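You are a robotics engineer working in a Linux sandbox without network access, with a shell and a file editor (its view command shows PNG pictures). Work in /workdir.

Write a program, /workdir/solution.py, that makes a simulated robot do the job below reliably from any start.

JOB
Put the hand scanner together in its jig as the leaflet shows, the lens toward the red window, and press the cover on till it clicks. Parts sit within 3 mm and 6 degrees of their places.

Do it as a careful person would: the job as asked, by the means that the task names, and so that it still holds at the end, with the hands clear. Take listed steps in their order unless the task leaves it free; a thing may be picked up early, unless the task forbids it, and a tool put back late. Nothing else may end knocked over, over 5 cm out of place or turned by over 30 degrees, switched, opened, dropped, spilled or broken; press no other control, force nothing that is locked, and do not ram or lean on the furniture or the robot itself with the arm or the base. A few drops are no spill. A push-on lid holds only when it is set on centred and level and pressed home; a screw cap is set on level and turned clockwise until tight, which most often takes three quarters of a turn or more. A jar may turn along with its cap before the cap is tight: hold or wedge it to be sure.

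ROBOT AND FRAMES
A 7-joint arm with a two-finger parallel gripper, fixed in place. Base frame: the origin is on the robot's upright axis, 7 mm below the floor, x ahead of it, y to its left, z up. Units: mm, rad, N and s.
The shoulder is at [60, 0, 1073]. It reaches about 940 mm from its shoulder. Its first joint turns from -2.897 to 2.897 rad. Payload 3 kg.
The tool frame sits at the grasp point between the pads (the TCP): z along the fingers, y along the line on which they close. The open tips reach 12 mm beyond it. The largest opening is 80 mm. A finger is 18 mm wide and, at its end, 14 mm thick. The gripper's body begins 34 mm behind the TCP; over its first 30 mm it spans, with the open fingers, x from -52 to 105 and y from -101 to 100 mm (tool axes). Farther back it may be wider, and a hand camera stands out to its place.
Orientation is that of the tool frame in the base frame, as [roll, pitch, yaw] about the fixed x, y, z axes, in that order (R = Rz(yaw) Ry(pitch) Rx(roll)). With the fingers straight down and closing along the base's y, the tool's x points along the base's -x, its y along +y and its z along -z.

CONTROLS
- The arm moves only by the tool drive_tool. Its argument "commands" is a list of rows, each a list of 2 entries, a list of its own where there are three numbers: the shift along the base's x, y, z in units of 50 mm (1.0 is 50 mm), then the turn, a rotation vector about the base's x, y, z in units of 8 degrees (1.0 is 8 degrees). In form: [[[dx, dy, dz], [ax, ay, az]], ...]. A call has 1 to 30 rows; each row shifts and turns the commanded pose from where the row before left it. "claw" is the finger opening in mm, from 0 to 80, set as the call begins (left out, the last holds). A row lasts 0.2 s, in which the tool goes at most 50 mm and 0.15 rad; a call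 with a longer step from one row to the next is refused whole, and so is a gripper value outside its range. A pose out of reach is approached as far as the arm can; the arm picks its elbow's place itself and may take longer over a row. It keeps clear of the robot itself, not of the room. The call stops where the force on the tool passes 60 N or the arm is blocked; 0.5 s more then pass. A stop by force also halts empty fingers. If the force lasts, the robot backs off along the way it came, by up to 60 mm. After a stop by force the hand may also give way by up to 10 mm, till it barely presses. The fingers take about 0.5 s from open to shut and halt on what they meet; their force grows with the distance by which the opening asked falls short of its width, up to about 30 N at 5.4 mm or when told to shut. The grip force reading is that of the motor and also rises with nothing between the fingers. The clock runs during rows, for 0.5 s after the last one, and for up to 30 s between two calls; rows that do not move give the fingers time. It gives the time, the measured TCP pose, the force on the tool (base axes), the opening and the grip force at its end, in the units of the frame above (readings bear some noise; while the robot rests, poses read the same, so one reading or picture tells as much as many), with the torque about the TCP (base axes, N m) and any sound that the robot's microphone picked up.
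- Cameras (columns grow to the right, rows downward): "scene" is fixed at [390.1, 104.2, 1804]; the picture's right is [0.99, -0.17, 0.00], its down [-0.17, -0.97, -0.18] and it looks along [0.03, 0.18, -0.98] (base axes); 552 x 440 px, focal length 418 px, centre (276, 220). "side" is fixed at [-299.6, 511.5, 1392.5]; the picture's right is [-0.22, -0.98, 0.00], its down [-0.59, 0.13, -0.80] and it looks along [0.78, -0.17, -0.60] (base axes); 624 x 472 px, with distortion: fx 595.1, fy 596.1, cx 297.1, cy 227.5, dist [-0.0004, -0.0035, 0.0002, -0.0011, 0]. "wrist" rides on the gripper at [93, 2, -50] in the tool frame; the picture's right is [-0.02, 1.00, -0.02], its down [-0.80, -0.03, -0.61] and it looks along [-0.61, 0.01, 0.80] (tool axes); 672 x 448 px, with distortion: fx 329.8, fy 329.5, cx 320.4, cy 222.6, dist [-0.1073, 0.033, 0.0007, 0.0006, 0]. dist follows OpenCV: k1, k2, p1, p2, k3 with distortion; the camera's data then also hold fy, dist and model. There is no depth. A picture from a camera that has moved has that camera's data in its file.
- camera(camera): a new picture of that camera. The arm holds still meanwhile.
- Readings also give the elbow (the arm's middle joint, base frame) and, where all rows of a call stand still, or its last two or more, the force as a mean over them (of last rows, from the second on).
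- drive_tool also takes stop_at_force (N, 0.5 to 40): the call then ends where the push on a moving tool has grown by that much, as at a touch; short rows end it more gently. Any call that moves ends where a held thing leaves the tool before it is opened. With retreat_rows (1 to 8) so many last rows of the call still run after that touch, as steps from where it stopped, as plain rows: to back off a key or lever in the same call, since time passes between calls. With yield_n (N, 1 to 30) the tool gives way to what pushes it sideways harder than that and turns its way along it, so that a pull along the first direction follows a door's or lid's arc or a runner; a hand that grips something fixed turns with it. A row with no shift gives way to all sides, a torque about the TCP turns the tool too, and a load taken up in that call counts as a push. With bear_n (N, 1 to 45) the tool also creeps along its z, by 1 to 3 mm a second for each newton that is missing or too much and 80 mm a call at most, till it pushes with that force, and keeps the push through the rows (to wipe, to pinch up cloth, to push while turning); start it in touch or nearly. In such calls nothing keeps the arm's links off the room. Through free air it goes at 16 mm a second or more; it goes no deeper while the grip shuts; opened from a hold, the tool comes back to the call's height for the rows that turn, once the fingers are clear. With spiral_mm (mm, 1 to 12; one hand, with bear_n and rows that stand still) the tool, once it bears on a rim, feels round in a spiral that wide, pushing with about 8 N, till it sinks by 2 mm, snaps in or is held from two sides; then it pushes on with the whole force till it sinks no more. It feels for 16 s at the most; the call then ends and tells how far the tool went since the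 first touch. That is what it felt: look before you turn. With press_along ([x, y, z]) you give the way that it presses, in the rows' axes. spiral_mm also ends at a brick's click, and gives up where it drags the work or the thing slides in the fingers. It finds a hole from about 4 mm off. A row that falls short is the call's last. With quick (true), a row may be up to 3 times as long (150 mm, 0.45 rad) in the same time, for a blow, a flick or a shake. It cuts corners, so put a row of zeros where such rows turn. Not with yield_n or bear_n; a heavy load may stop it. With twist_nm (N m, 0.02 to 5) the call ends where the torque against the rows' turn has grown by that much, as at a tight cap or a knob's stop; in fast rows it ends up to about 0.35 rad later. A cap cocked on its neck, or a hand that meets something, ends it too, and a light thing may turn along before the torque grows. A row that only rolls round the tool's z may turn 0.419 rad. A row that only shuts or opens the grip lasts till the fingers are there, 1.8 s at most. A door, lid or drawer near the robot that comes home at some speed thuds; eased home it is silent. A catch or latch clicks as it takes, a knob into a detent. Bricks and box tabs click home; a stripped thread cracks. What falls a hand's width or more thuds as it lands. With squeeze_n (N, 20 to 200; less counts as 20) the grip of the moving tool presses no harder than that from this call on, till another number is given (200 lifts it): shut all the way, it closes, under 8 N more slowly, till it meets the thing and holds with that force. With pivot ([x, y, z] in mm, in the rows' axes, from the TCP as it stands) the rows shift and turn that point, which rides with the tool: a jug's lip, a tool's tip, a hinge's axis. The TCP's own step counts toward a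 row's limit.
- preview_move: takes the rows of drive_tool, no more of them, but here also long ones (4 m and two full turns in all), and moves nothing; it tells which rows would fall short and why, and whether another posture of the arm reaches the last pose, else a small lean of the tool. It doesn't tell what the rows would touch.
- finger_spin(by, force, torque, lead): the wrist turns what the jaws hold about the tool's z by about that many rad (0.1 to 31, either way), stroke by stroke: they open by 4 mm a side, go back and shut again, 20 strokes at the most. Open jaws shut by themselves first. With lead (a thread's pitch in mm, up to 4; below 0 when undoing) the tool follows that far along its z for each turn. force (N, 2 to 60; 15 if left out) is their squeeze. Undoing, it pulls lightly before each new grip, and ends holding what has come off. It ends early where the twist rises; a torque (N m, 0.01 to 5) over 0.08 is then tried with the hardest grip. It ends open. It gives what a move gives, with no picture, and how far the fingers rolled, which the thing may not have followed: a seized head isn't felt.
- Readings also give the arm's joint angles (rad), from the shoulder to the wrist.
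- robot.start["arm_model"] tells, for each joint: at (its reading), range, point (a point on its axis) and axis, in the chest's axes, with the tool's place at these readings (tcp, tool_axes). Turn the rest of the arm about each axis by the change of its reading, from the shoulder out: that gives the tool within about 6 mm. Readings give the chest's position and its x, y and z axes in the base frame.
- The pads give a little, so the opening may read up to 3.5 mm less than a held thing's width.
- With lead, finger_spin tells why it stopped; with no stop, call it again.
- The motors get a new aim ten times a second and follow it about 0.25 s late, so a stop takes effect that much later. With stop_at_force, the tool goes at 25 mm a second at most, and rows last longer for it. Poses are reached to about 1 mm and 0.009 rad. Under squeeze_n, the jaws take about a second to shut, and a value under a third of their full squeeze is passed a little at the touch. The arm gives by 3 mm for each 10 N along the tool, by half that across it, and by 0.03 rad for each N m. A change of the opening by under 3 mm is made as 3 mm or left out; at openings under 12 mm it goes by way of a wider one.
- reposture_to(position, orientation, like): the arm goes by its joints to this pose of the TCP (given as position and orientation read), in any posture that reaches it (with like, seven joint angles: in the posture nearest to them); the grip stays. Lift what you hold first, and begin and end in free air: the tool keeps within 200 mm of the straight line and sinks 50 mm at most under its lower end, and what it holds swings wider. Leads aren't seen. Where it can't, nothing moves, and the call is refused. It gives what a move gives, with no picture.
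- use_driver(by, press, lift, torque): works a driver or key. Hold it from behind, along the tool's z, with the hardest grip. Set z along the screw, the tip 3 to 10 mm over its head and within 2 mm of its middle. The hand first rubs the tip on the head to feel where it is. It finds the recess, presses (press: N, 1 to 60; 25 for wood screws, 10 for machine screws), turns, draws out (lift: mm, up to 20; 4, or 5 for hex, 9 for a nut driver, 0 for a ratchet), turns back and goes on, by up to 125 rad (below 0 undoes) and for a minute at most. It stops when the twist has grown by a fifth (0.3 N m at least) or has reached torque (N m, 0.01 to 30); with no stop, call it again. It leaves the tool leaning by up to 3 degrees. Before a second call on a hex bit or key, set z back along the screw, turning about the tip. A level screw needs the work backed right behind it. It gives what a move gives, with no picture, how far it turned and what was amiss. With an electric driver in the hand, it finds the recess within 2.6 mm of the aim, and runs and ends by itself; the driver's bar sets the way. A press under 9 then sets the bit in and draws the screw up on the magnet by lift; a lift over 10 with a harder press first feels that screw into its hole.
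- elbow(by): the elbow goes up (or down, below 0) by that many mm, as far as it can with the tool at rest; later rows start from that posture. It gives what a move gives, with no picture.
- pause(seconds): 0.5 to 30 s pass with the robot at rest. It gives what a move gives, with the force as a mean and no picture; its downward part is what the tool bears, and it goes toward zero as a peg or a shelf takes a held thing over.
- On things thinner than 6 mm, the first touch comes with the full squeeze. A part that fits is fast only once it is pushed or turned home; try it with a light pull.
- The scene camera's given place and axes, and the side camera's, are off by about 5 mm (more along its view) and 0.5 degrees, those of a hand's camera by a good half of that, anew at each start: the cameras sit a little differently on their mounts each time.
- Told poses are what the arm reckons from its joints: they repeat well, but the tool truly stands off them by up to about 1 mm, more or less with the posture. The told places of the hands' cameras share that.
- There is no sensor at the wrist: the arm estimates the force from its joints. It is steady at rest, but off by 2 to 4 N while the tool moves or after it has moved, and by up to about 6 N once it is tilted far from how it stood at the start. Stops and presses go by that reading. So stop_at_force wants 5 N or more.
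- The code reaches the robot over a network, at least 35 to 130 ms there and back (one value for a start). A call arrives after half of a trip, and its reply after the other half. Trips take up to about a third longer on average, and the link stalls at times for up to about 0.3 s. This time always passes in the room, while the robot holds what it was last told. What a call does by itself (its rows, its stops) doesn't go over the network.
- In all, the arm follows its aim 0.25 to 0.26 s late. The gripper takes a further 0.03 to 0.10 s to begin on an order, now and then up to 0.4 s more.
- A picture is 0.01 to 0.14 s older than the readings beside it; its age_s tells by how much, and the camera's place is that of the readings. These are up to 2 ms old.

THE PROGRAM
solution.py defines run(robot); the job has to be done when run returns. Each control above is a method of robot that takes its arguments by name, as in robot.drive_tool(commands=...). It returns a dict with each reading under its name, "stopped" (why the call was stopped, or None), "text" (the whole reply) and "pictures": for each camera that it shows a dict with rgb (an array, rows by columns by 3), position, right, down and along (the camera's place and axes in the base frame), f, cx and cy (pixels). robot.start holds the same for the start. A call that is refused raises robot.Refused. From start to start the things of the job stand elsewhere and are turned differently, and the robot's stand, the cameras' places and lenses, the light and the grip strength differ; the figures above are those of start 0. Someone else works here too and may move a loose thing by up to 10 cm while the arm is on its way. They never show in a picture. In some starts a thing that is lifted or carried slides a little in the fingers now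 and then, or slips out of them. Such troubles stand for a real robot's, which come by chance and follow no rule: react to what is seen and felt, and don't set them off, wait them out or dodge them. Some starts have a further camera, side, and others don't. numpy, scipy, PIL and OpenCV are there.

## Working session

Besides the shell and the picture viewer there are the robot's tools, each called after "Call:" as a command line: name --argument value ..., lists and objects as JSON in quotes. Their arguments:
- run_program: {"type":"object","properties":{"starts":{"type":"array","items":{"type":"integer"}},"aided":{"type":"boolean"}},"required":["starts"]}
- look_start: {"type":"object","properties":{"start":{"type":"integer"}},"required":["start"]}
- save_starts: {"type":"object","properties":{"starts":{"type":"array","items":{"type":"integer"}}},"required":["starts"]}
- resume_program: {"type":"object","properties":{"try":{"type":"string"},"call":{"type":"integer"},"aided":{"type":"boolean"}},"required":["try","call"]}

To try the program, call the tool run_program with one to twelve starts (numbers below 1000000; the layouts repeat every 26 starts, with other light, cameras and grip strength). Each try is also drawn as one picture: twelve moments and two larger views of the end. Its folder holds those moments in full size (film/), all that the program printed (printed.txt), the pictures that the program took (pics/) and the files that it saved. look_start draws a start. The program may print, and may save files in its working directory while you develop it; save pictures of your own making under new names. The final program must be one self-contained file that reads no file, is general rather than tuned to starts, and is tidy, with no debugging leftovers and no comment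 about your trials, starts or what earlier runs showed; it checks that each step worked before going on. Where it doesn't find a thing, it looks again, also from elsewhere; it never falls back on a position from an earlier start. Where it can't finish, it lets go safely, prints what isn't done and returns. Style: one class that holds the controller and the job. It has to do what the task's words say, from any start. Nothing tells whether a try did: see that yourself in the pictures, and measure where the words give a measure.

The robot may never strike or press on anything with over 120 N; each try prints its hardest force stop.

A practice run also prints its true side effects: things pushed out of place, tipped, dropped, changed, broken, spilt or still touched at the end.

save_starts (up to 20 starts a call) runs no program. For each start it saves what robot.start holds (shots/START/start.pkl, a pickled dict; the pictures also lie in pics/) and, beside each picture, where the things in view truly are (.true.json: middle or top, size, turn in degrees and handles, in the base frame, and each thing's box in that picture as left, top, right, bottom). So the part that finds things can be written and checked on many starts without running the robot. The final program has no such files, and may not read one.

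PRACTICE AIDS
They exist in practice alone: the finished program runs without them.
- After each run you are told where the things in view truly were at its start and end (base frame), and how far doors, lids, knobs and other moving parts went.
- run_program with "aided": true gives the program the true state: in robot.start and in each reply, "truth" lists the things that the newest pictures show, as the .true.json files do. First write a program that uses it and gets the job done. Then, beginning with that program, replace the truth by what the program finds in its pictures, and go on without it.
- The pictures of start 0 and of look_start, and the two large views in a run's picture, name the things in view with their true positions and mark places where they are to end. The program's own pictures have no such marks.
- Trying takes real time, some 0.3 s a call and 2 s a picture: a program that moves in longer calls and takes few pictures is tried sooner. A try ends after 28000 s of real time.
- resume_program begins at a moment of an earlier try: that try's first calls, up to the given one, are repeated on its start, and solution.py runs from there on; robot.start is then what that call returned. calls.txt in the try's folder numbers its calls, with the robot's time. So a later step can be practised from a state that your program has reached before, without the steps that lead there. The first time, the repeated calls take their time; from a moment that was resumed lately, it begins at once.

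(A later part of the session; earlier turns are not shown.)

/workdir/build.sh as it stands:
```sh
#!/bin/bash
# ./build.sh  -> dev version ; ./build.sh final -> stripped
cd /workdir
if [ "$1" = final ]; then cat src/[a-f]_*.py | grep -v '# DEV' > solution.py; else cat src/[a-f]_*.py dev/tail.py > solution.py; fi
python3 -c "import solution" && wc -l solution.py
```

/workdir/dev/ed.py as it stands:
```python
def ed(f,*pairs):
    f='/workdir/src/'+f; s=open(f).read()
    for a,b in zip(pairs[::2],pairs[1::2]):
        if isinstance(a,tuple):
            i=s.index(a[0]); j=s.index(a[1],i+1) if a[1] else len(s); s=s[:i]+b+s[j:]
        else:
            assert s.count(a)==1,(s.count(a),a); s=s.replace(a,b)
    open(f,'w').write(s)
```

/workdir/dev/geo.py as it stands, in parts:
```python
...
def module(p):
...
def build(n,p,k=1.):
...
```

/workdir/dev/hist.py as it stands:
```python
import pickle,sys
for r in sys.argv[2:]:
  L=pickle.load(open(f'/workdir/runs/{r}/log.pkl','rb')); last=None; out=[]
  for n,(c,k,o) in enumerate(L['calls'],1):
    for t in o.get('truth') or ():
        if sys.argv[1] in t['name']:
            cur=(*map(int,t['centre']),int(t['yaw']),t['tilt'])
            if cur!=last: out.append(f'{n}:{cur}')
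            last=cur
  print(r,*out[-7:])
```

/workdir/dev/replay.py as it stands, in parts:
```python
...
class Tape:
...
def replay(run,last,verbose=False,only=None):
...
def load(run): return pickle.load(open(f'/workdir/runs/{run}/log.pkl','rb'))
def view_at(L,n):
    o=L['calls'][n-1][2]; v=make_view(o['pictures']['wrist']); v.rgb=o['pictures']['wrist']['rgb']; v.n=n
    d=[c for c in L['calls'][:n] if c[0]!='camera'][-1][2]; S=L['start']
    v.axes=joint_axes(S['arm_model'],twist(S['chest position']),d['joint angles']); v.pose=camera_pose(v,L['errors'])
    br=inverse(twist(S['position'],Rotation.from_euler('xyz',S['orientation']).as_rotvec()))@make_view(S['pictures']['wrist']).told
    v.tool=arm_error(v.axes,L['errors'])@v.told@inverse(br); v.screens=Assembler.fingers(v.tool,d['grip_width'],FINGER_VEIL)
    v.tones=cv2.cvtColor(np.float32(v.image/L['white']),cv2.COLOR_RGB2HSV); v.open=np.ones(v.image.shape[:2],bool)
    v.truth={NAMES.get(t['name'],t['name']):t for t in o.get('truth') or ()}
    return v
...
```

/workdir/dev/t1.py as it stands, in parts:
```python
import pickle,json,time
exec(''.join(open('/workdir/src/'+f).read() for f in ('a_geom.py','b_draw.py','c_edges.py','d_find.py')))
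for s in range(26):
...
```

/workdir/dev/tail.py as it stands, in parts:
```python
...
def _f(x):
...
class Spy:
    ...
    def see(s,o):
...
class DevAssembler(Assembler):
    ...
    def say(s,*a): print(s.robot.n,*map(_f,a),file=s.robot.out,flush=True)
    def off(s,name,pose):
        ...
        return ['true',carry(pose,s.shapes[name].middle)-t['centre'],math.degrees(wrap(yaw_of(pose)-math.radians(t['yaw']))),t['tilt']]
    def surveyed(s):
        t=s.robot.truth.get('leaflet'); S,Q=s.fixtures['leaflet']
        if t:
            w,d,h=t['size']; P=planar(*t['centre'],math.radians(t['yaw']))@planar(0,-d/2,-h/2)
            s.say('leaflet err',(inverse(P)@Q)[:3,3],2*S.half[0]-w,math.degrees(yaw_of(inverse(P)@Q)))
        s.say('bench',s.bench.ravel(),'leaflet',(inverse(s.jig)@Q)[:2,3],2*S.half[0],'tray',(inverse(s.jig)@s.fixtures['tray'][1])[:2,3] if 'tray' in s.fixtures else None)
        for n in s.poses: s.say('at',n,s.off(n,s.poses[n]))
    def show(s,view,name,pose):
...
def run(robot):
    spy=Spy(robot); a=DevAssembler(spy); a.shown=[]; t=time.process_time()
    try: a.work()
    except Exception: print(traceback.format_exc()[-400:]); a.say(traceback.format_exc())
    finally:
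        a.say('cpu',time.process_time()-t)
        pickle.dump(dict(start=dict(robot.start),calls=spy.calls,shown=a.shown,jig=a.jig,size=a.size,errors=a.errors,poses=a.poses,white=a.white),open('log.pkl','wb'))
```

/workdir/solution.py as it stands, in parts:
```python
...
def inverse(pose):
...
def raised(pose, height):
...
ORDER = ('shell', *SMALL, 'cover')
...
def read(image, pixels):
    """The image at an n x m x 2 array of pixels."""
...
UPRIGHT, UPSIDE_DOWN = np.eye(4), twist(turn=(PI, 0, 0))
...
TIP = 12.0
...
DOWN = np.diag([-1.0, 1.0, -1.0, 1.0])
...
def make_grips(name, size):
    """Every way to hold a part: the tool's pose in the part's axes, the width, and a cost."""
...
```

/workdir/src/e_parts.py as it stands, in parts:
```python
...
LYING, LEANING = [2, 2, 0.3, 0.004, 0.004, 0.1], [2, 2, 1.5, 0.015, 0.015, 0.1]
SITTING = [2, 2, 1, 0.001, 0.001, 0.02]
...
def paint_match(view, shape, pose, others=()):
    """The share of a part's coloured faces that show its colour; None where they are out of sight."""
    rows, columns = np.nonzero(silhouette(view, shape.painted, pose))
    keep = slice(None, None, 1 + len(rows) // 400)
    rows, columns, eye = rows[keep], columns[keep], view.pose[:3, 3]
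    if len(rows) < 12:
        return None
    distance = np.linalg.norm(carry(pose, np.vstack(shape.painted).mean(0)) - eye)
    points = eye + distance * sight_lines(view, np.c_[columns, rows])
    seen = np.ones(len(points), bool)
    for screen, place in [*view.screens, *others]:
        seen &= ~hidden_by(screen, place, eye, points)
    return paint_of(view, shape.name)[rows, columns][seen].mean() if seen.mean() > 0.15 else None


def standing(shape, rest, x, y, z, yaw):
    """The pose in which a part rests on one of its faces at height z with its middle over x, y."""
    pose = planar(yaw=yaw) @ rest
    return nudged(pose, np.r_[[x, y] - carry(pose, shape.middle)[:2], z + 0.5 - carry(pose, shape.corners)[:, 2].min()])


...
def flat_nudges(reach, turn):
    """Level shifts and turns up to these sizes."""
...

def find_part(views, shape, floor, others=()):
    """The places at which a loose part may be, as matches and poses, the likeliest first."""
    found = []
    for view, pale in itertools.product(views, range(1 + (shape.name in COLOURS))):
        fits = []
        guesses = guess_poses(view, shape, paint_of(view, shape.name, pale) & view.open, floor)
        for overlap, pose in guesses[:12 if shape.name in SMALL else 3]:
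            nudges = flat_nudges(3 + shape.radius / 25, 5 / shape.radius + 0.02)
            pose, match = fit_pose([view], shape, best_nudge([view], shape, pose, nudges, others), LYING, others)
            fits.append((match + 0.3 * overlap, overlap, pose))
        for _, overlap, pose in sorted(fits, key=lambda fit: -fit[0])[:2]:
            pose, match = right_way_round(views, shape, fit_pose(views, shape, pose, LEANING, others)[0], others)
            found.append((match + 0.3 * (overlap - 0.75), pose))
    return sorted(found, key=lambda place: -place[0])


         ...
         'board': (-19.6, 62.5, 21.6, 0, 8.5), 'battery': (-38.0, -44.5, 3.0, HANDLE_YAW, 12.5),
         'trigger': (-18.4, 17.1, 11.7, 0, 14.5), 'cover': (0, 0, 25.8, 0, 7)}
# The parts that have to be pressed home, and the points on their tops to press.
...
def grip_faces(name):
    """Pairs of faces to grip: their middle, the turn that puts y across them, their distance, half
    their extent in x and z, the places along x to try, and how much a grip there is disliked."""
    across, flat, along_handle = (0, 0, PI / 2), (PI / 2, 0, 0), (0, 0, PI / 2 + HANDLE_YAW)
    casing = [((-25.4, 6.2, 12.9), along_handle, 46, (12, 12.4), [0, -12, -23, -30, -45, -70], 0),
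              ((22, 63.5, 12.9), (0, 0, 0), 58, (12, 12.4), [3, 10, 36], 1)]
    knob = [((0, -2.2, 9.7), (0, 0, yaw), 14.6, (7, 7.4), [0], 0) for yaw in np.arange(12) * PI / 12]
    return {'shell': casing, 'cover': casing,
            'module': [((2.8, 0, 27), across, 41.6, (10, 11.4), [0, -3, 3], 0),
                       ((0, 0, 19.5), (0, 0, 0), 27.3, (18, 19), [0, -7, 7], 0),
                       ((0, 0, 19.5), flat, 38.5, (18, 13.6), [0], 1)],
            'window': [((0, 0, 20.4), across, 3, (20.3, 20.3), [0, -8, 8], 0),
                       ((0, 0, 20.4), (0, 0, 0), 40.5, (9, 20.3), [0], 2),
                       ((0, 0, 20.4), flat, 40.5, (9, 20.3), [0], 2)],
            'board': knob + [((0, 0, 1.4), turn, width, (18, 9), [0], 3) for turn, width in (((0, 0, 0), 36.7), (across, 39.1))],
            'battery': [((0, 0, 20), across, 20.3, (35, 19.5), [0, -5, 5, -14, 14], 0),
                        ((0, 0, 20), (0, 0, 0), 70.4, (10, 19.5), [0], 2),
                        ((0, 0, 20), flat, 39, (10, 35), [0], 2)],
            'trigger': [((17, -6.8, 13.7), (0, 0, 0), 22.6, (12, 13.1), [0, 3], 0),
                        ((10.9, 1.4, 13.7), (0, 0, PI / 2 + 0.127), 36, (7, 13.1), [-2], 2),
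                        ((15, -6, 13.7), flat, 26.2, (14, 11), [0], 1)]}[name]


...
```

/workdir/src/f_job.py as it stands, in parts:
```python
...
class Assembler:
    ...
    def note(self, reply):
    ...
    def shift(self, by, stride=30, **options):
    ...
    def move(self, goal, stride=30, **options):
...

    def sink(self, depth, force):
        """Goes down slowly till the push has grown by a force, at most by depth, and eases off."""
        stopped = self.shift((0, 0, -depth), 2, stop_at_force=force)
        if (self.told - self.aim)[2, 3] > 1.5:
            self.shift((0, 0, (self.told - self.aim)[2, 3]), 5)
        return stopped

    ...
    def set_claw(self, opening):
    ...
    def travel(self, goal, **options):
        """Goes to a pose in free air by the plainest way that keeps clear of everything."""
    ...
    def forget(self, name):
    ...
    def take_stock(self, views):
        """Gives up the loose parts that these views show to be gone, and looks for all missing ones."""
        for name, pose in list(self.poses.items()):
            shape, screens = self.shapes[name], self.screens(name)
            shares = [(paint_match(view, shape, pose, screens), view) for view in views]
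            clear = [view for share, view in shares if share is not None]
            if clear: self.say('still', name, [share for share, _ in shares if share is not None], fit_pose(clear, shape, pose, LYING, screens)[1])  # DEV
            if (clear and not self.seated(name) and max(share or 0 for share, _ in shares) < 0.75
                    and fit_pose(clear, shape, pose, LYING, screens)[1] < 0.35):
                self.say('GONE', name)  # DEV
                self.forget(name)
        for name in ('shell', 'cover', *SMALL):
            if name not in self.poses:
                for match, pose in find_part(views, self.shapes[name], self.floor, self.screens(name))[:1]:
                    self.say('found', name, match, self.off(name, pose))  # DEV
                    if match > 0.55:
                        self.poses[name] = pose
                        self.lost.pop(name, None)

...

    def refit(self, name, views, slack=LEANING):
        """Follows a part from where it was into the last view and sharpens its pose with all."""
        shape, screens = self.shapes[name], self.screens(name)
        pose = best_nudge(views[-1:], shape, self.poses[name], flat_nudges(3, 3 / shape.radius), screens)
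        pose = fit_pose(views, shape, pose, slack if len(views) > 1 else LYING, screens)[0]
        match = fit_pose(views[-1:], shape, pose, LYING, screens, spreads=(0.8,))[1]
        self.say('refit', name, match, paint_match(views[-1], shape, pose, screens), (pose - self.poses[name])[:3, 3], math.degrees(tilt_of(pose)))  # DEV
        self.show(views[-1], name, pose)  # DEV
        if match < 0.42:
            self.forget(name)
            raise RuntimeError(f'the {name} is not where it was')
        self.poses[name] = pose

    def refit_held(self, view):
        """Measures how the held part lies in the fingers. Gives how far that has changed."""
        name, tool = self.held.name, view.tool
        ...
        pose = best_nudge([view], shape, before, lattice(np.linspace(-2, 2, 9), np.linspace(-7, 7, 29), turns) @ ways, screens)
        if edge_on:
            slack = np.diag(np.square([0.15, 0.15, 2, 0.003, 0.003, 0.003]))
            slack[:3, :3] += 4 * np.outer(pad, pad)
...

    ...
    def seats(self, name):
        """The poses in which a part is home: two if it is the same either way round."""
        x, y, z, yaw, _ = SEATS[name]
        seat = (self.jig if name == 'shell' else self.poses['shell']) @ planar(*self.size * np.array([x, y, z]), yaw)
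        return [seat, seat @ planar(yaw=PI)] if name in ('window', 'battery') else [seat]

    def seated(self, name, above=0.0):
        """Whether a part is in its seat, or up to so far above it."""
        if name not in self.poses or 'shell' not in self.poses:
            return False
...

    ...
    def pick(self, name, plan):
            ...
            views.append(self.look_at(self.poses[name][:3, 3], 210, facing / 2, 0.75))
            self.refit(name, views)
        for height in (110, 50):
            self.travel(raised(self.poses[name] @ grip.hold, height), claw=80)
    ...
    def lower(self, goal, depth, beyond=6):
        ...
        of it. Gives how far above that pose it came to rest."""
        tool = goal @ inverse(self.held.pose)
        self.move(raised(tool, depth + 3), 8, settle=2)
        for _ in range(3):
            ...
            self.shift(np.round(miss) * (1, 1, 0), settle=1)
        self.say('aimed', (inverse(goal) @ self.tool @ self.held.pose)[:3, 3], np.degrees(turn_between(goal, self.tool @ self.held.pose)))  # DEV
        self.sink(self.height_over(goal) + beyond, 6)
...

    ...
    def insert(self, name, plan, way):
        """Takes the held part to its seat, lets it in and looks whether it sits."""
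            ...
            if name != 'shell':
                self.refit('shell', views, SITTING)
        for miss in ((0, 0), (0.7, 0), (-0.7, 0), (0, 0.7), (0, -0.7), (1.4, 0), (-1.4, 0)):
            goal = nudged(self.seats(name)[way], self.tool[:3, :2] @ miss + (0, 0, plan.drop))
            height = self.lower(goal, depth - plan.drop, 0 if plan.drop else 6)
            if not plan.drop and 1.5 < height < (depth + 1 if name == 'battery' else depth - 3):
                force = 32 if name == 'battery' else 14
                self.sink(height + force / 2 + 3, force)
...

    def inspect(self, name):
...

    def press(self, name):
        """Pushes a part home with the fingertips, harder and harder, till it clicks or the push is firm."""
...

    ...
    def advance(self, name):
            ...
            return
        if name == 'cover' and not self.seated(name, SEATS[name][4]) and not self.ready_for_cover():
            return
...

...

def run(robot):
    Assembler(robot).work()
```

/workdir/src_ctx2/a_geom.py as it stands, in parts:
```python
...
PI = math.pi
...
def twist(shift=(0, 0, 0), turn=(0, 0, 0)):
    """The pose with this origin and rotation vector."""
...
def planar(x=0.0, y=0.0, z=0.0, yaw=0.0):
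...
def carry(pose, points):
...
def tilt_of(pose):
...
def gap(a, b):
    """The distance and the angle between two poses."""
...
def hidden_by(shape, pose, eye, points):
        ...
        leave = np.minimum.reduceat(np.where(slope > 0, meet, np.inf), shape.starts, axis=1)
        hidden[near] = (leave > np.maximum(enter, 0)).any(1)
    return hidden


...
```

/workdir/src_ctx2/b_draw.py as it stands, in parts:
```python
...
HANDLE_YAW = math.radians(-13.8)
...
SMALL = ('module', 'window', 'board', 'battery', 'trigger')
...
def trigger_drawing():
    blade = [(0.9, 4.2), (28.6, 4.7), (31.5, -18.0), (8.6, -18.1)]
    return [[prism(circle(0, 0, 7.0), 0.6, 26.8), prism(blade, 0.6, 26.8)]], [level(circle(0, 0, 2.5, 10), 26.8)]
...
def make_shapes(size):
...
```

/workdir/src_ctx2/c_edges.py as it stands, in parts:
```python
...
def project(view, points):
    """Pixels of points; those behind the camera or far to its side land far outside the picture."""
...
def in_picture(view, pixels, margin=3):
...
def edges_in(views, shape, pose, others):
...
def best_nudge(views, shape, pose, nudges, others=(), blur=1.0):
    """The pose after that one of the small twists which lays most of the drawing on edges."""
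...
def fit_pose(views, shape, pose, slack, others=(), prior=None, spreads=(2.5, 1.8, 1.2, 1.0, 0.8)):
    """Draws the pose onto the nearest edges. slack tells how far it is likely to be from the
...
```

View /workdir/v/a.png

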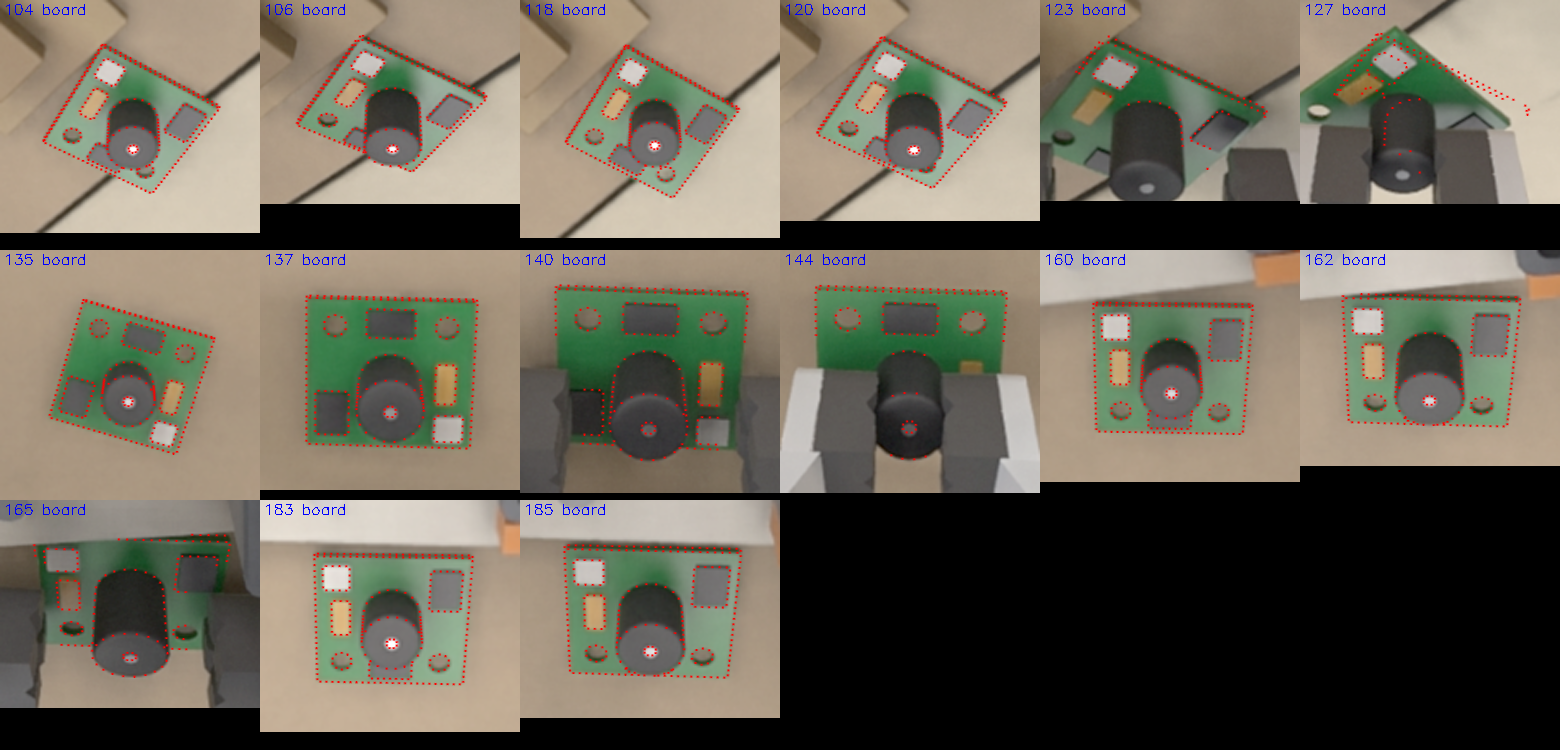

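```bash
cd /workdir; export OMP_NUM_THREADS=1 OPENBLAS_NUM_THREADS=1; python3 - <<'E'
import sys,pickle; sys.path.insert(0,'dev')
L=pickle.load(open(f'/workdir/runs/014_start3/log.pkl','rb'))
for n in (123,124,125,126,141,144,145,165,166,167,168):
    o=L['calls'][n-1][2]; print(n,[(t['centre'],t['yaw'],t['tilt']) for t in o['truth'] if 'board' in t['name']],o.get('position'),o.get('grip_width'))
from ed import ed
ed('a_geom.py',"        hidden[near] = (leave > np.maximum(enter, 0)).any(1)\n",
"        hidden[near] = (np.minimum(leave, np.linalg.norm(eye - points[near], axis=1)[:, None]) > np.maximum(enter, 0)).any(1)\n")
ed('b_draw.py',"[(0.9, 4.2), (28.6, 4.7), (31.5, -18.0), (8.6, -18.1)]","[(0.9, 4.4), (28.6, 4.4), (31.4, -18.2), (8.5, -18.2)]")
ed('e_parts.py',"'trigger': (-18.4, 17.1, 11.7, 0, 14.5)","'trigger': (-18.4, 17.1, 11.7, HANDLE_YAW, 14.5)",
"np.arange(12) * PI / 12]","np.arange(4) * PI / 4]",
"    if len(rows) < 12:\n","    if len(rows) < 12 or not in_picture(view, project(view, carry(pose, shape.middle)), 20):\n")
ed('f_job.py',("    def refit(self","    def refit_held"),'''    def refit(self, name, views, slack=LEANING, fresh=1):
        """Follows a part from where it was into the last so many views, and sharpens its pose with all."""
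        shape, screens, fits = self.shapes[name], self.screens(name), []
        starts = [self.poses[name]]
        if name == 'window' and gap(starts[0], self.seats(name)[0])[0] < 8:
            starts = [self.seats(name)[0] @ twist(turn=(0, lean, 0)) for lean in np.linspace(-0.27, 0.27, 7)]
        for pose in starts:
            pose = best_nudge(views[-fresh:], shape, pose, flat_nudges(3, 3 / shape.radius), screens)
            pose = fit_pose(views, shape, pose, slack if len(views) > 1 else LYING, screens)[0]
            match = fit_pose(views[-fresh:], shape, pose, LYING, screens, spreads=(0.8,))[1]
            fits.append((match + 0.3 * np.mean([paint_match(view, shape, pose, screens) or 0 for view in views]), match, pose))
        _, match, pose = max(fits, key=lambda fit: fit[0])
        self.say('refit', name, match, paint_match(views[-1], shape, pose, screens), (pose - self.poses[name])[:3, 3], math.degrees(tilt_of(pose)))  # DEV
        self.show(views[-1], name, pose)  # DEV
        self.fits = fits  # DEV
        if match < 0.42:
            self.forget(name)
            raise RuntimeError(f'the {name} is not where it was')
        self.poses[name] = pose

''',
"(self.jig if name == 'shell' else self.poses['shell']) @ planar(*self.size * np.array([x, y, z]), yaw)",
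"self.jig if name == 'shell' else self.poses['shell'] if self.seated('shell') else self.seats('shell')[0]\n        seat = seat @ planar(*self.size * np.array([x, y, z]), yaw)",
"        if name not in self.poses or 'shell' not in self.poses:","        if name not in self.poses:",
'''        self.refit(name, views)
        self.say('sits\'''','''        self.refit(name, views, fresh=2)
        self.say('sits\'''',
"        self.refit('shell', views, SITTING)\n        for name in SMALL:\n            self.refit(name, views)","        self.refit('shell', views, SITTING, 3)\n        for name in SMALL:\n            self.refit(name, views, fresh=3)")
E
./build.sh; cat >> dev/replay.py <<'E'
def state(run,n):
    """An assembler with the poses as they were shown before call n."""
    L=load(run); os.chdir('/tmp'); a=DevAssembler(Spy(Tape(L,0))); os.chdir('/workdir'); a.shown=[]
    a.jig,a.size,a.errors,a.white=L['jig'],L['size'],L['errors'],L['white']; a.shapes=make_shapes(a.size)
    a.fixtures=L.get('fixtures') or {'jig':(a.shapes['jig'],a.jig)}; a.bench=L.get('bench')
    for m,name,pose,_ in L['shown']:
        if m<n: a.poses[name]=pose
    for c in L['calls'][:n]: a.robot.see(c[2])
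    return a,L
E
sed -i 's/white=a.white)/white=a.white,fixtures=a.fixtures,bench=a.bench)/' dev/tail.py
cat > dev/t10.py <<'E'
from replay import *
for r in ('014_start1','014_start2','014_start3','014_start4','012_start0','012_start1'):
  for l in open(f'runs/{r}/say.txt'):
    w=l.split()
    if w[1:3]==['sits','window'] or w[1:3]==['refit','window'] and int(w[0])>200:
        n=int(w[0]); a,L=state(r,n); a.poses['window']=a.seats('window')[0]; V=[view_at(L,m) for m in (n-2,n)]
        a.refit('window',V,fresh=2); p=a.poses['window']
        print(r,n,solution._f(a.off('window',p)),round(math.degrees(tilt_of(p)),1),[(round(float(s),2),round(math.degrees(tilt_of(q)))) for s,m,q in a.fits])
E
python3 dev/t10.py
```

```text
123 [([762.0, 140.0, 748.0], 148.0, 0)] None None
124 [([760.0, 138.0, 748.0], 133.0, 1)] [761.1, 141.0, 762.5] 12.1
125 [([759.0, 138.0, 756.0], 133.0, 2)] [761.0, 140.7, 770.1] 12.1
126 [([759.0, 138.0, 786.0], 133.0, 2)] [760.8, 140.7, 800.2] 12.1
141 [([658.0, 318.0, 748.0], 133.0, 0)] [661.2, 321.5, 758.3] 11.6
144 [([658.0, 318.0, 786.0], 133.0, 0)] None None
145 [([594.0, 404.0, 748.0], -144.0, 0)] [598.4, 418.1, 825.8] 0.0
165 [([594.0, 404.0, 748.0], -144.0, 0)] None None
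166 [([593.0, 403.0, 748.0], -144.0, 0)] [592.8, 402.9, 756.0] 11.9
167 [([593.0, 403.0, 748.0], -137.0, 0)] [593.0, 403.1, 764.2] 12.8
168 [([592.0, 403.0, 748.0], -135.0, 0)] [592.8, 402.8, 790.5] 0.0
1535 solution.py
014_start1 102 [true [-0.7 0.4 -0.6] 179.9 0] 0.3 [(0.59, 16), (0.72, 10), (0.92, 3), (1.01, 0), (0.98, 3), (0.75, 9), (0.48, 15)]
014_start1 216 [true [-0.7 -0.2 -1.2] 179.5 9] 8.3 [(0.56, 16), (0.53, 10), (0.51, 5), (0.86, 1), (1.07, 8), (1.02, 11), (0.78, 14)]
014_start2 104 [true [-0.9 0.7 -0.4] 179.4 1] 0.6 [(0.64, 16), (0.79, 11), (0.93, 5), (1.04, 1), (1.02, 2), (0.71, 9), (0.57, 15)]
014_start3 102 [true [0.4 -0.2 -0.3] 179.7 0] 0.2 [(0.52, 16), (0.75, 10), (0.99, 3), (1.04, 0), (0.98, 3), (0.75, 10), (0.43, 15)]
014_start4 124 [true [0.0 0.4 0.0] -180.0 0] 0.2 [(0.62, 16), (0.82, 11), (0.98, 5), (1.04, 0), (1.02, 3), (0.76, 9), (0.5, 16)]
014_start4 228 [true [0.1 0.6 0.3] 180.0 0] 0.3 [(0.69, 16), (0.73, 10), (0.99, 3), (1.03, 0), (0.97, 5), (0.79, 11), (0.51, 15)]
012_start0 153 [true [-0.7 0.4 0.4] -179.9 0] 0.4 [(0.68, 17), (0.74, 10), (1.09, 4), (1.19, 0), (1.07, 4), (0.8, 9), (0.52, 16)]
012_start1 99 [true [-1.0 0.2 -4.5] -0.3 0] 0.4 [(0.56, 16), (0.67, 10), (0.93, 5), (1.08, 0), (1.06, 5), (0.79, 10), (0.58, 16)]
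```

```bash
cd /workdir; export OMP_NUM_THREADS=1 OPENBLAS_NUM_THREADS=1; python3 - <<'E'
import sys,pickle; sys.path.insert(0,'dev')
from ed import ed
ed('f_job.py',
'''        if edge_on:
            slack = np.diag''','''        if name == 'board':
            knob = planar(*shape.blocks[1].mean(0))
            turned = [before @ knob @ planar(yaw=yaw) @ inverse(knob) for yaw in np.linspace(-0.45, 0.45, 13)]
            pose = max([pose, *turned], key=lambda pose: fit_pose([view], shape, pose, LEANING, screens)[1])
        if edge_on:
            slack = np.diag''',
("        tool = goal @ inverse(self.held.pose)\n        self.move(raised","        self.say('aimed'"),'''        self.centre(raised(goal, depth + 3), self.held.pose)
''',
'''    def sink(self''','''    def centre(self, goal, carried=UPRIGHT):
        """Brings a pose that the tool carries slowly to a goal, and trims what it is off sideways."""
        self.move(goal @ inverse(carried), 8, settle=2)
        for _ in range(3):
            miss = (goal - self.tool @ carried)[:3, 3]
            if np.abs(miss[:2]).max() > 0.6:
                self.shift(np.round(miss) * (1, 1, 0), settle=1)

    def sink(self''',
"        stopped = self.shift((0, 0, -depth), 2, stop_at_force=force)","        stopped = self.shift((0, 0, -depth), 2 if force < 10 else max(1, depth / 29), stop_at_force=force)",
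"force = 32 if name == 'battery' else 14","force = 32 if name == 'battery' and tilt_of(self.tool @ DOWN) < 0.1 else 16",
'''    def press(self''','''    def right_window(self):
        """Pinches the window upright in its slot, by the corner that stands clear of the module."""
        seat = self.seats('window')[0]
        side = carry(inverse(seat) @ self.poses['module'], self.shapes['module'].corners)[:, 1].min()
        tabs = carry(inverse(seat) @ self.poses['shell'], self.shapes['shell'].corners)[:, 2].max()
        above = seat @ planar(0, side - 10.3, tabs + TIP + 20, PI / 2) @ DOWN
        self.travel(above, claw=32)
        self.centre(above)
        if self.sink(18, 6):
            raise RuntimeError('the hand met something beside the window')
        self.set_claw(0)
        self.say('pinched', self.reply['grip_width'], self.reply['contact_force'])  # DEV
        self.set_claw(14)
        self.shift((0, 0, 25), 8)
        self.inspect('window')

    def press(self''',
'''        if name == 'cover' and not self.seated''','''        if name == 'window' and gap(self.poses[name], self.seats(name)[0])[0] < 4:
            self.right_window()
            return
        if name == 'cover' and not self.seated''')
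s=open('dev/tail.py').read()
s=s.replace("    spy=Spy(robot); a=DevAssembler(spy); a.shown=[]; t=time.process_time()\n",'''    spy=Spy(robot); t=time.process_time()
    if RESUME:
        R=pickle.load(open('/workdir/dev/resume.pkl','rb')); spy.start=R.pop('start'); a=DevAssembler(spy); vars(a).update(R)
        a.note(spy.drive_tool(commands=[[[0,0,0],[0,0,0]]])); a.aim=a.told; a.survey=lambda:None
        a.shapes=make_shapes(a.size); a.grips={n:make_grips(n,a.size) for n in ORDER}
    else: a=DevAssembler(spy)
    a.shown=[]; PRE(a)
''').replace("def run(robot):","RESUME=False\ndef PRE(a): pass\ndef run(robot):").replace("start=dict(robot.start)","start=dict(spy.start)")
open('dev/tail.py','w').write(s)
E
cat > dev/mkstate.py <<'E'
# mkstate.py RUN N [pressed...] -> dev/resume.pkl ; then: ./build.sh; echo RESUME=True >> solution.py; resume_program
from replay import *
run,n=sys.argv[1],int(sys.argv[2]); a,L=state(run,n+1)
if 'first' in L: first=L['first']
else:
    def only(b):
        def adv(name): raise End
        b.advance=adv
    b,_=replay(run,60,only=only); first=b.poses; a.fixtures,a.bench=b.fixtures,b.bench
pickle.dump(dict(start=L['start'],jig=a.jig,size=a.size,errors=a.errors,white=a.white,fixtures=a.fixtures,bench=a.bench,poses={**first,**a.poses},pressed=set(sys.argv[3:])),open('/workdir/dev/resume.pkl','wb'))
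E
sed -i "s/    def surveyed(s):/    first={}\n    def surveyed(s):\n        s.first=dict(s.poses)/; s/bench=a.bench)/bench=a.bench,first=a.first)/" dev/tail.py
./build.sh; python3 dev/mkstate.py 014_start1 212 battery; echo RESUME=True >> solution.py
```

```text
1570 solution.py
```

Call:
resume_program --try "014_start1" --call 212 --aided true

```text
start 1: the program ran to its end; ended at 1054 s after 345 calls; force stops 0; side effects: none; picture: runs/015_start1/film.png
truly, at the start (base frame, mm): lower scanner shell middle [501.0, 381.0, 750.0], turned -47.0 degrees; silver scan module middle [49.0, 628.0, 753.0], turned 83.0 degrees; blue battery pack middle [261.0, 788.0, 753.0], turned -75.0 degrees; red scanner window middle [543.0, 252.0, 758.0], turned 64.0 degrees; green circuit board middle [660.0, 462.0, 742.0], turned -97.0 degrees; teal scanner trigger middle [704.0, 271.0, 747.0], turned 54.0 degrees; scanner cover middle [185.0, 618.0, 746.0], turned -136.0 degrees; shoelace pack middle [650.0, 136.0, 743.0], turned 24.0 degrees; button tin middle [553.0, -64.0, 743.0], turned -89.0 degrees; brown order box inner wall middle [711.0, -28.0, 735.0], turned to -0.0 degrees (shut 90.0, open 0.0)
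truly, at the end (base frame, mm): lower scanner shell middle [361.0, 499.0, 758.0], turned -41.0 degrees; silver scan module middle [426.0, 527.0, 764.0], turned -41.0 degrees; blue battery pack middle [303.0, 491.0, 765.0], turned -55.0 degrees; red scanner window middle [448.0, 507.0, 766.0], turned 139.0 degrees; green circuit board middle [388.0, 558.0, 772.0], turned -41.0 degrees; teal scanner trigger middle [361.0, 510.0, 766.0], turned -54.0 degrees; scanner cover middle [141.0, 699.0, 746.0], turned -41.0 degrees; shoelace pack middle [650.0, 136.0, 743.0], turned 24.0 degrees; light switch rocker middle [709.0, 517.0, 1186.0], turned to 7.0 degrees (shut -7.0, open 7.0); brown order box left front ear middle [838.0, 26.0, 735.0], turned to -0.0 degrees (shut 90.0, open 0.0); brown order box inner wall middle [711.0, -28.0, 735.0], turned to -0.0 degrees (shut 90.0, open 0.0); brown order box wall top middle [734.0, -47.0, 735.0], turned to -0.0 degrees (shut 90.0, open 0.0); scanner leaflet middle [475.0, 650.0, 872.0], turned -41.0 degrees; brown order box front wall middle [756.0, -67.0, 735.0], turned to -0.0 degrees (shut 90.0, open 0.0)
truly, parts that move: brown order box inner wall turns from 90 (shut) to 0 (open) degrees: -0 at the start, -0 to -0 on the way, -0 at the end; brown order box wall top turns from 90 (shut) to 0 (open) degrees: -0 at the start, -0 to -0 on the way, -0 at the end; brown order box front wall turns from 90 (shut) to 0 (open) degrees: -0 at the start, -0 to -0 on the way, -0 at the end; brown order box left front ear turns from 90 (shut) to 0 (open) degrees: -0 at the start, -0 to -0 on the way, -0 at the end; brown order box right front ear turns from 90 (shut) to 0 (open) degrees: -0 at the start, -0 to -0 on the way, -0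 at the end; light switch rocker turns from -7 (shut) to 7 (open) degrees: 7 at the start, 7 to 7 on the way, 7 at the end; brown order box left side turns from 90 (shut) to 0 (open) degrees: 0 at the start, 0 to 0 on the way, 0 at the end
Trouble: the shell is not where it was.
Trouble: the shell is nowhere to be seen.
Trouble: the shell is nowhere to be seen.
Trouble: the shell is nowhere to be seen.
Trouble: the shell is nowhere to be seen.
Trouble: the shell is nowhere to be seen.
Trouble: the shell is nowhere to be seen.
Trouble: the shell is nowhere to be seen.
Trouble: the shell is nowhere to be seen.
Trouble: the shell is nowhere to be seen.
Trouble: the shell is nowhere to be seen.
Not done: shell, cover not in place.
```

```bash
cd /workdir; awk '$1<=135' runs/015_start1/say.txt | grep -vE "still|refit (mod|boa|bat|trig)|held trig" | cut -c1-120 | head -70; python3 dev/hist.py window 015_start1; python3 dev/hist.py trigger 015_start1
```

```text
1 PLAN trigger 2.77 22.62 40.62 0 [17.0 -6.8 28.8] 0.00 165.88
9 grip 22.40 22.62 59.60 [-1.1 -2.7 0.2]
14 refit shell 0.61 0.74 [-1.0 0.5 -0.0] 0.11
16 refit shell 0.55 0.79 [0.0 0.1 -0.0] 0.10
17 aimed [0.5 -0.2 17.5] [-0.1 -0.1 0.2]
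18 lowered [-0.2 0.2 0.5] True [-1.2 -1.5 0.9]
25 sits trigger [[0.2 0.6 0.5]] 2.39 True [true [0.0 0.2 0.7] -0.6 4]
29 refit shell 0.66 0.72 [0.5 0.2 -0.2] 0.11
29 refit window 0.75 0.80 [0.4 -0.4 -0.4] 0.70
29 PLAN cover 1.84 46.03 64.03 0 [-25.4 6.2 27.3] 0.00 -103.65
31 refit cover 0.70 0.88 [0.2 -0.1 0.4] 0.13
33 refit cover 0.76 0.90 [-0.0 -0.0 -0.0] 0.37
36 refit cover 0.69 0.90 [-0.5 0.1 -0.4] 0.13
37 grip 45.10 46.03 59.90 [-0.7 -1.7 0.4]
40 held cover 0.74 0.90 [-0.0 -1.1 0.2] [-0.1 0.1 0.1]
42 held cover 0.74 0.88 [-0.0 -0.0 0.0] [0.1 -0.0 0.0]
42 refit shell 0.00 None [0.0 0.0 0.0] 0.11
42 TROUBLE the shell is not where it was
55 found shell 0.55 [true [-0.2 -0.0 -0.3] -0.1 0]
59 found shell 0.53 [true [-0.3 0.0 0.1] -0.1 0]
63 found shell 0.37 [true [-220.6 198.3 -9.4] 0.6 0]
67 found shell 0.38 [true [-220.2 200.9 -10.5] -0.0 0]
71 found shell 0.33 [true [-220.8 198.5 -9.6] -0.3 0]
75 found shell 0.00 [true [424.0 -41.4 -9.8] 100.7 0]
79 found shell -0.01 [true [550.3 -111.6 -9.3] 76.5 0]
83 found shell 0.36 [true [-220.0 198.4 -9.4] 0.6 0]
83 TROUBLE the shell is nowhere to be seen
88 found shell 0.51 [true [-0.4 0.2 -0.2] -0.1 0]
92 found shell 0.39 [true [-219.1 199.0 -9.6] 1.1 0]
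96 found shell 0.36 [true [-219.8 199.2 -10.5] 0.6 0]
100 found shell 0.32 [true [-220.8 198.4 -9.6] -0.2 0]
104 found shell -0.03 [true [454.5 -78.5 -9.1] -45.1 0]
108 found shell -0.02 [true [397.3 27.5 -9.8] 122.8 0]
112 found shell 0.35 [true [-218.8 197.3 -9.4] 0.7 0]
112 TROUBLE the shell is nowhere to be seen
117 found shell 0.52 [true [-0.4 0.2 -0.1] -0.1 0]
121 found shell 0.37 [true [-220.8 198.3 -9.4] 0.6 0]
125 found shell 0.39 [true [-220.1 201.0 -10.7] -0.0 0]
129 found shell 0.33 [true [-220.8 198.5 -9.5] -0.3 0]
133 found shell 0.05 [true [11.3 45.1 -1.3] -104.6 0]
015_start1 1:(450, 505, 766, 139, 9) 9:(449, 506, 766, 139, 2) 10:(448, 507, 766, 139, 0) 12:(447, 507, 766, 139, 1) 13:(448, 507, 766, 139, 0)
015_start1 10:(364, 510, 774, -42, 4) 11:(364, 511, 804, -42, 4) 13:(362, 509, 841, -55, 2) 15:(361, 510, 793, -55, 2) 17:(361, 510, 784, -55, 2) 18:(361, 511, 767, -55, 1) 20:(361, 510, 766, -54, 4)
```

```bash
cd /workdir; export OMP_NUM_THREADS=1 OPENBLAS_NUM_THREADS=1; python3 - <<'E'
import sys,pickle; sys.path.insert(0,'dev')
from ed import ed
ed('f_job.py','''        starts = [self.poses[name]]
''','''        starts = [self.poses[name]]
        if sum(edges.weight.sum() for edges in edges_in(views[-fresh:], shape, starts[0], screens)) < shape.radius:
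            self.say('out of sight', name)  # DEV
            return
''',
'''Follows a part from where it was into the last so many views, and sharpens its pose with all."""''','''Follows a part from where it was into the last so many views, unless it is out of their
        sight, and sharpens its pose with all."""''',
"find_part(views, self.shapes[name], self.floor, self.screens(name))[:1]","find_part(views, self.shapes[name], self.seats(name)[0], self.floor, self.screens(name))[:1]")
ed('e_parts.py','''def find_part(views, shape, floor, others=()):
    """The places at which a loose part may be, as matches and poses, the likeliest first."""
    found = []
''','''def find_part(views, shape, seat, floor, others=()):
    """The places at which a part may be, as matches and poses, the likeliest first."""
    pose, match = fit_pose(views, shape, best_nudge(views, shape, seat, flat_nudges(2, 0.03), others), LEANING, others)
    found = [(match + min(0, paint_share(views, shape, pose, others) - 0.5), pose)]
''',
"def standing(",'''def paint_share(views, shape, pose, others):
    shares = [paint_match(view, shape, pose, others) for view in views]
    return np.mean([share for share in shares if share is not None] or [0])


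def standing(''')
ed('f_job.py',"np.mean([paint_match(view, shape, pose, screens) or 0 for view in views])","paint_share(views, shape, pose, screens)")
E
./build.sh
```

```text
1580 solution.py
```

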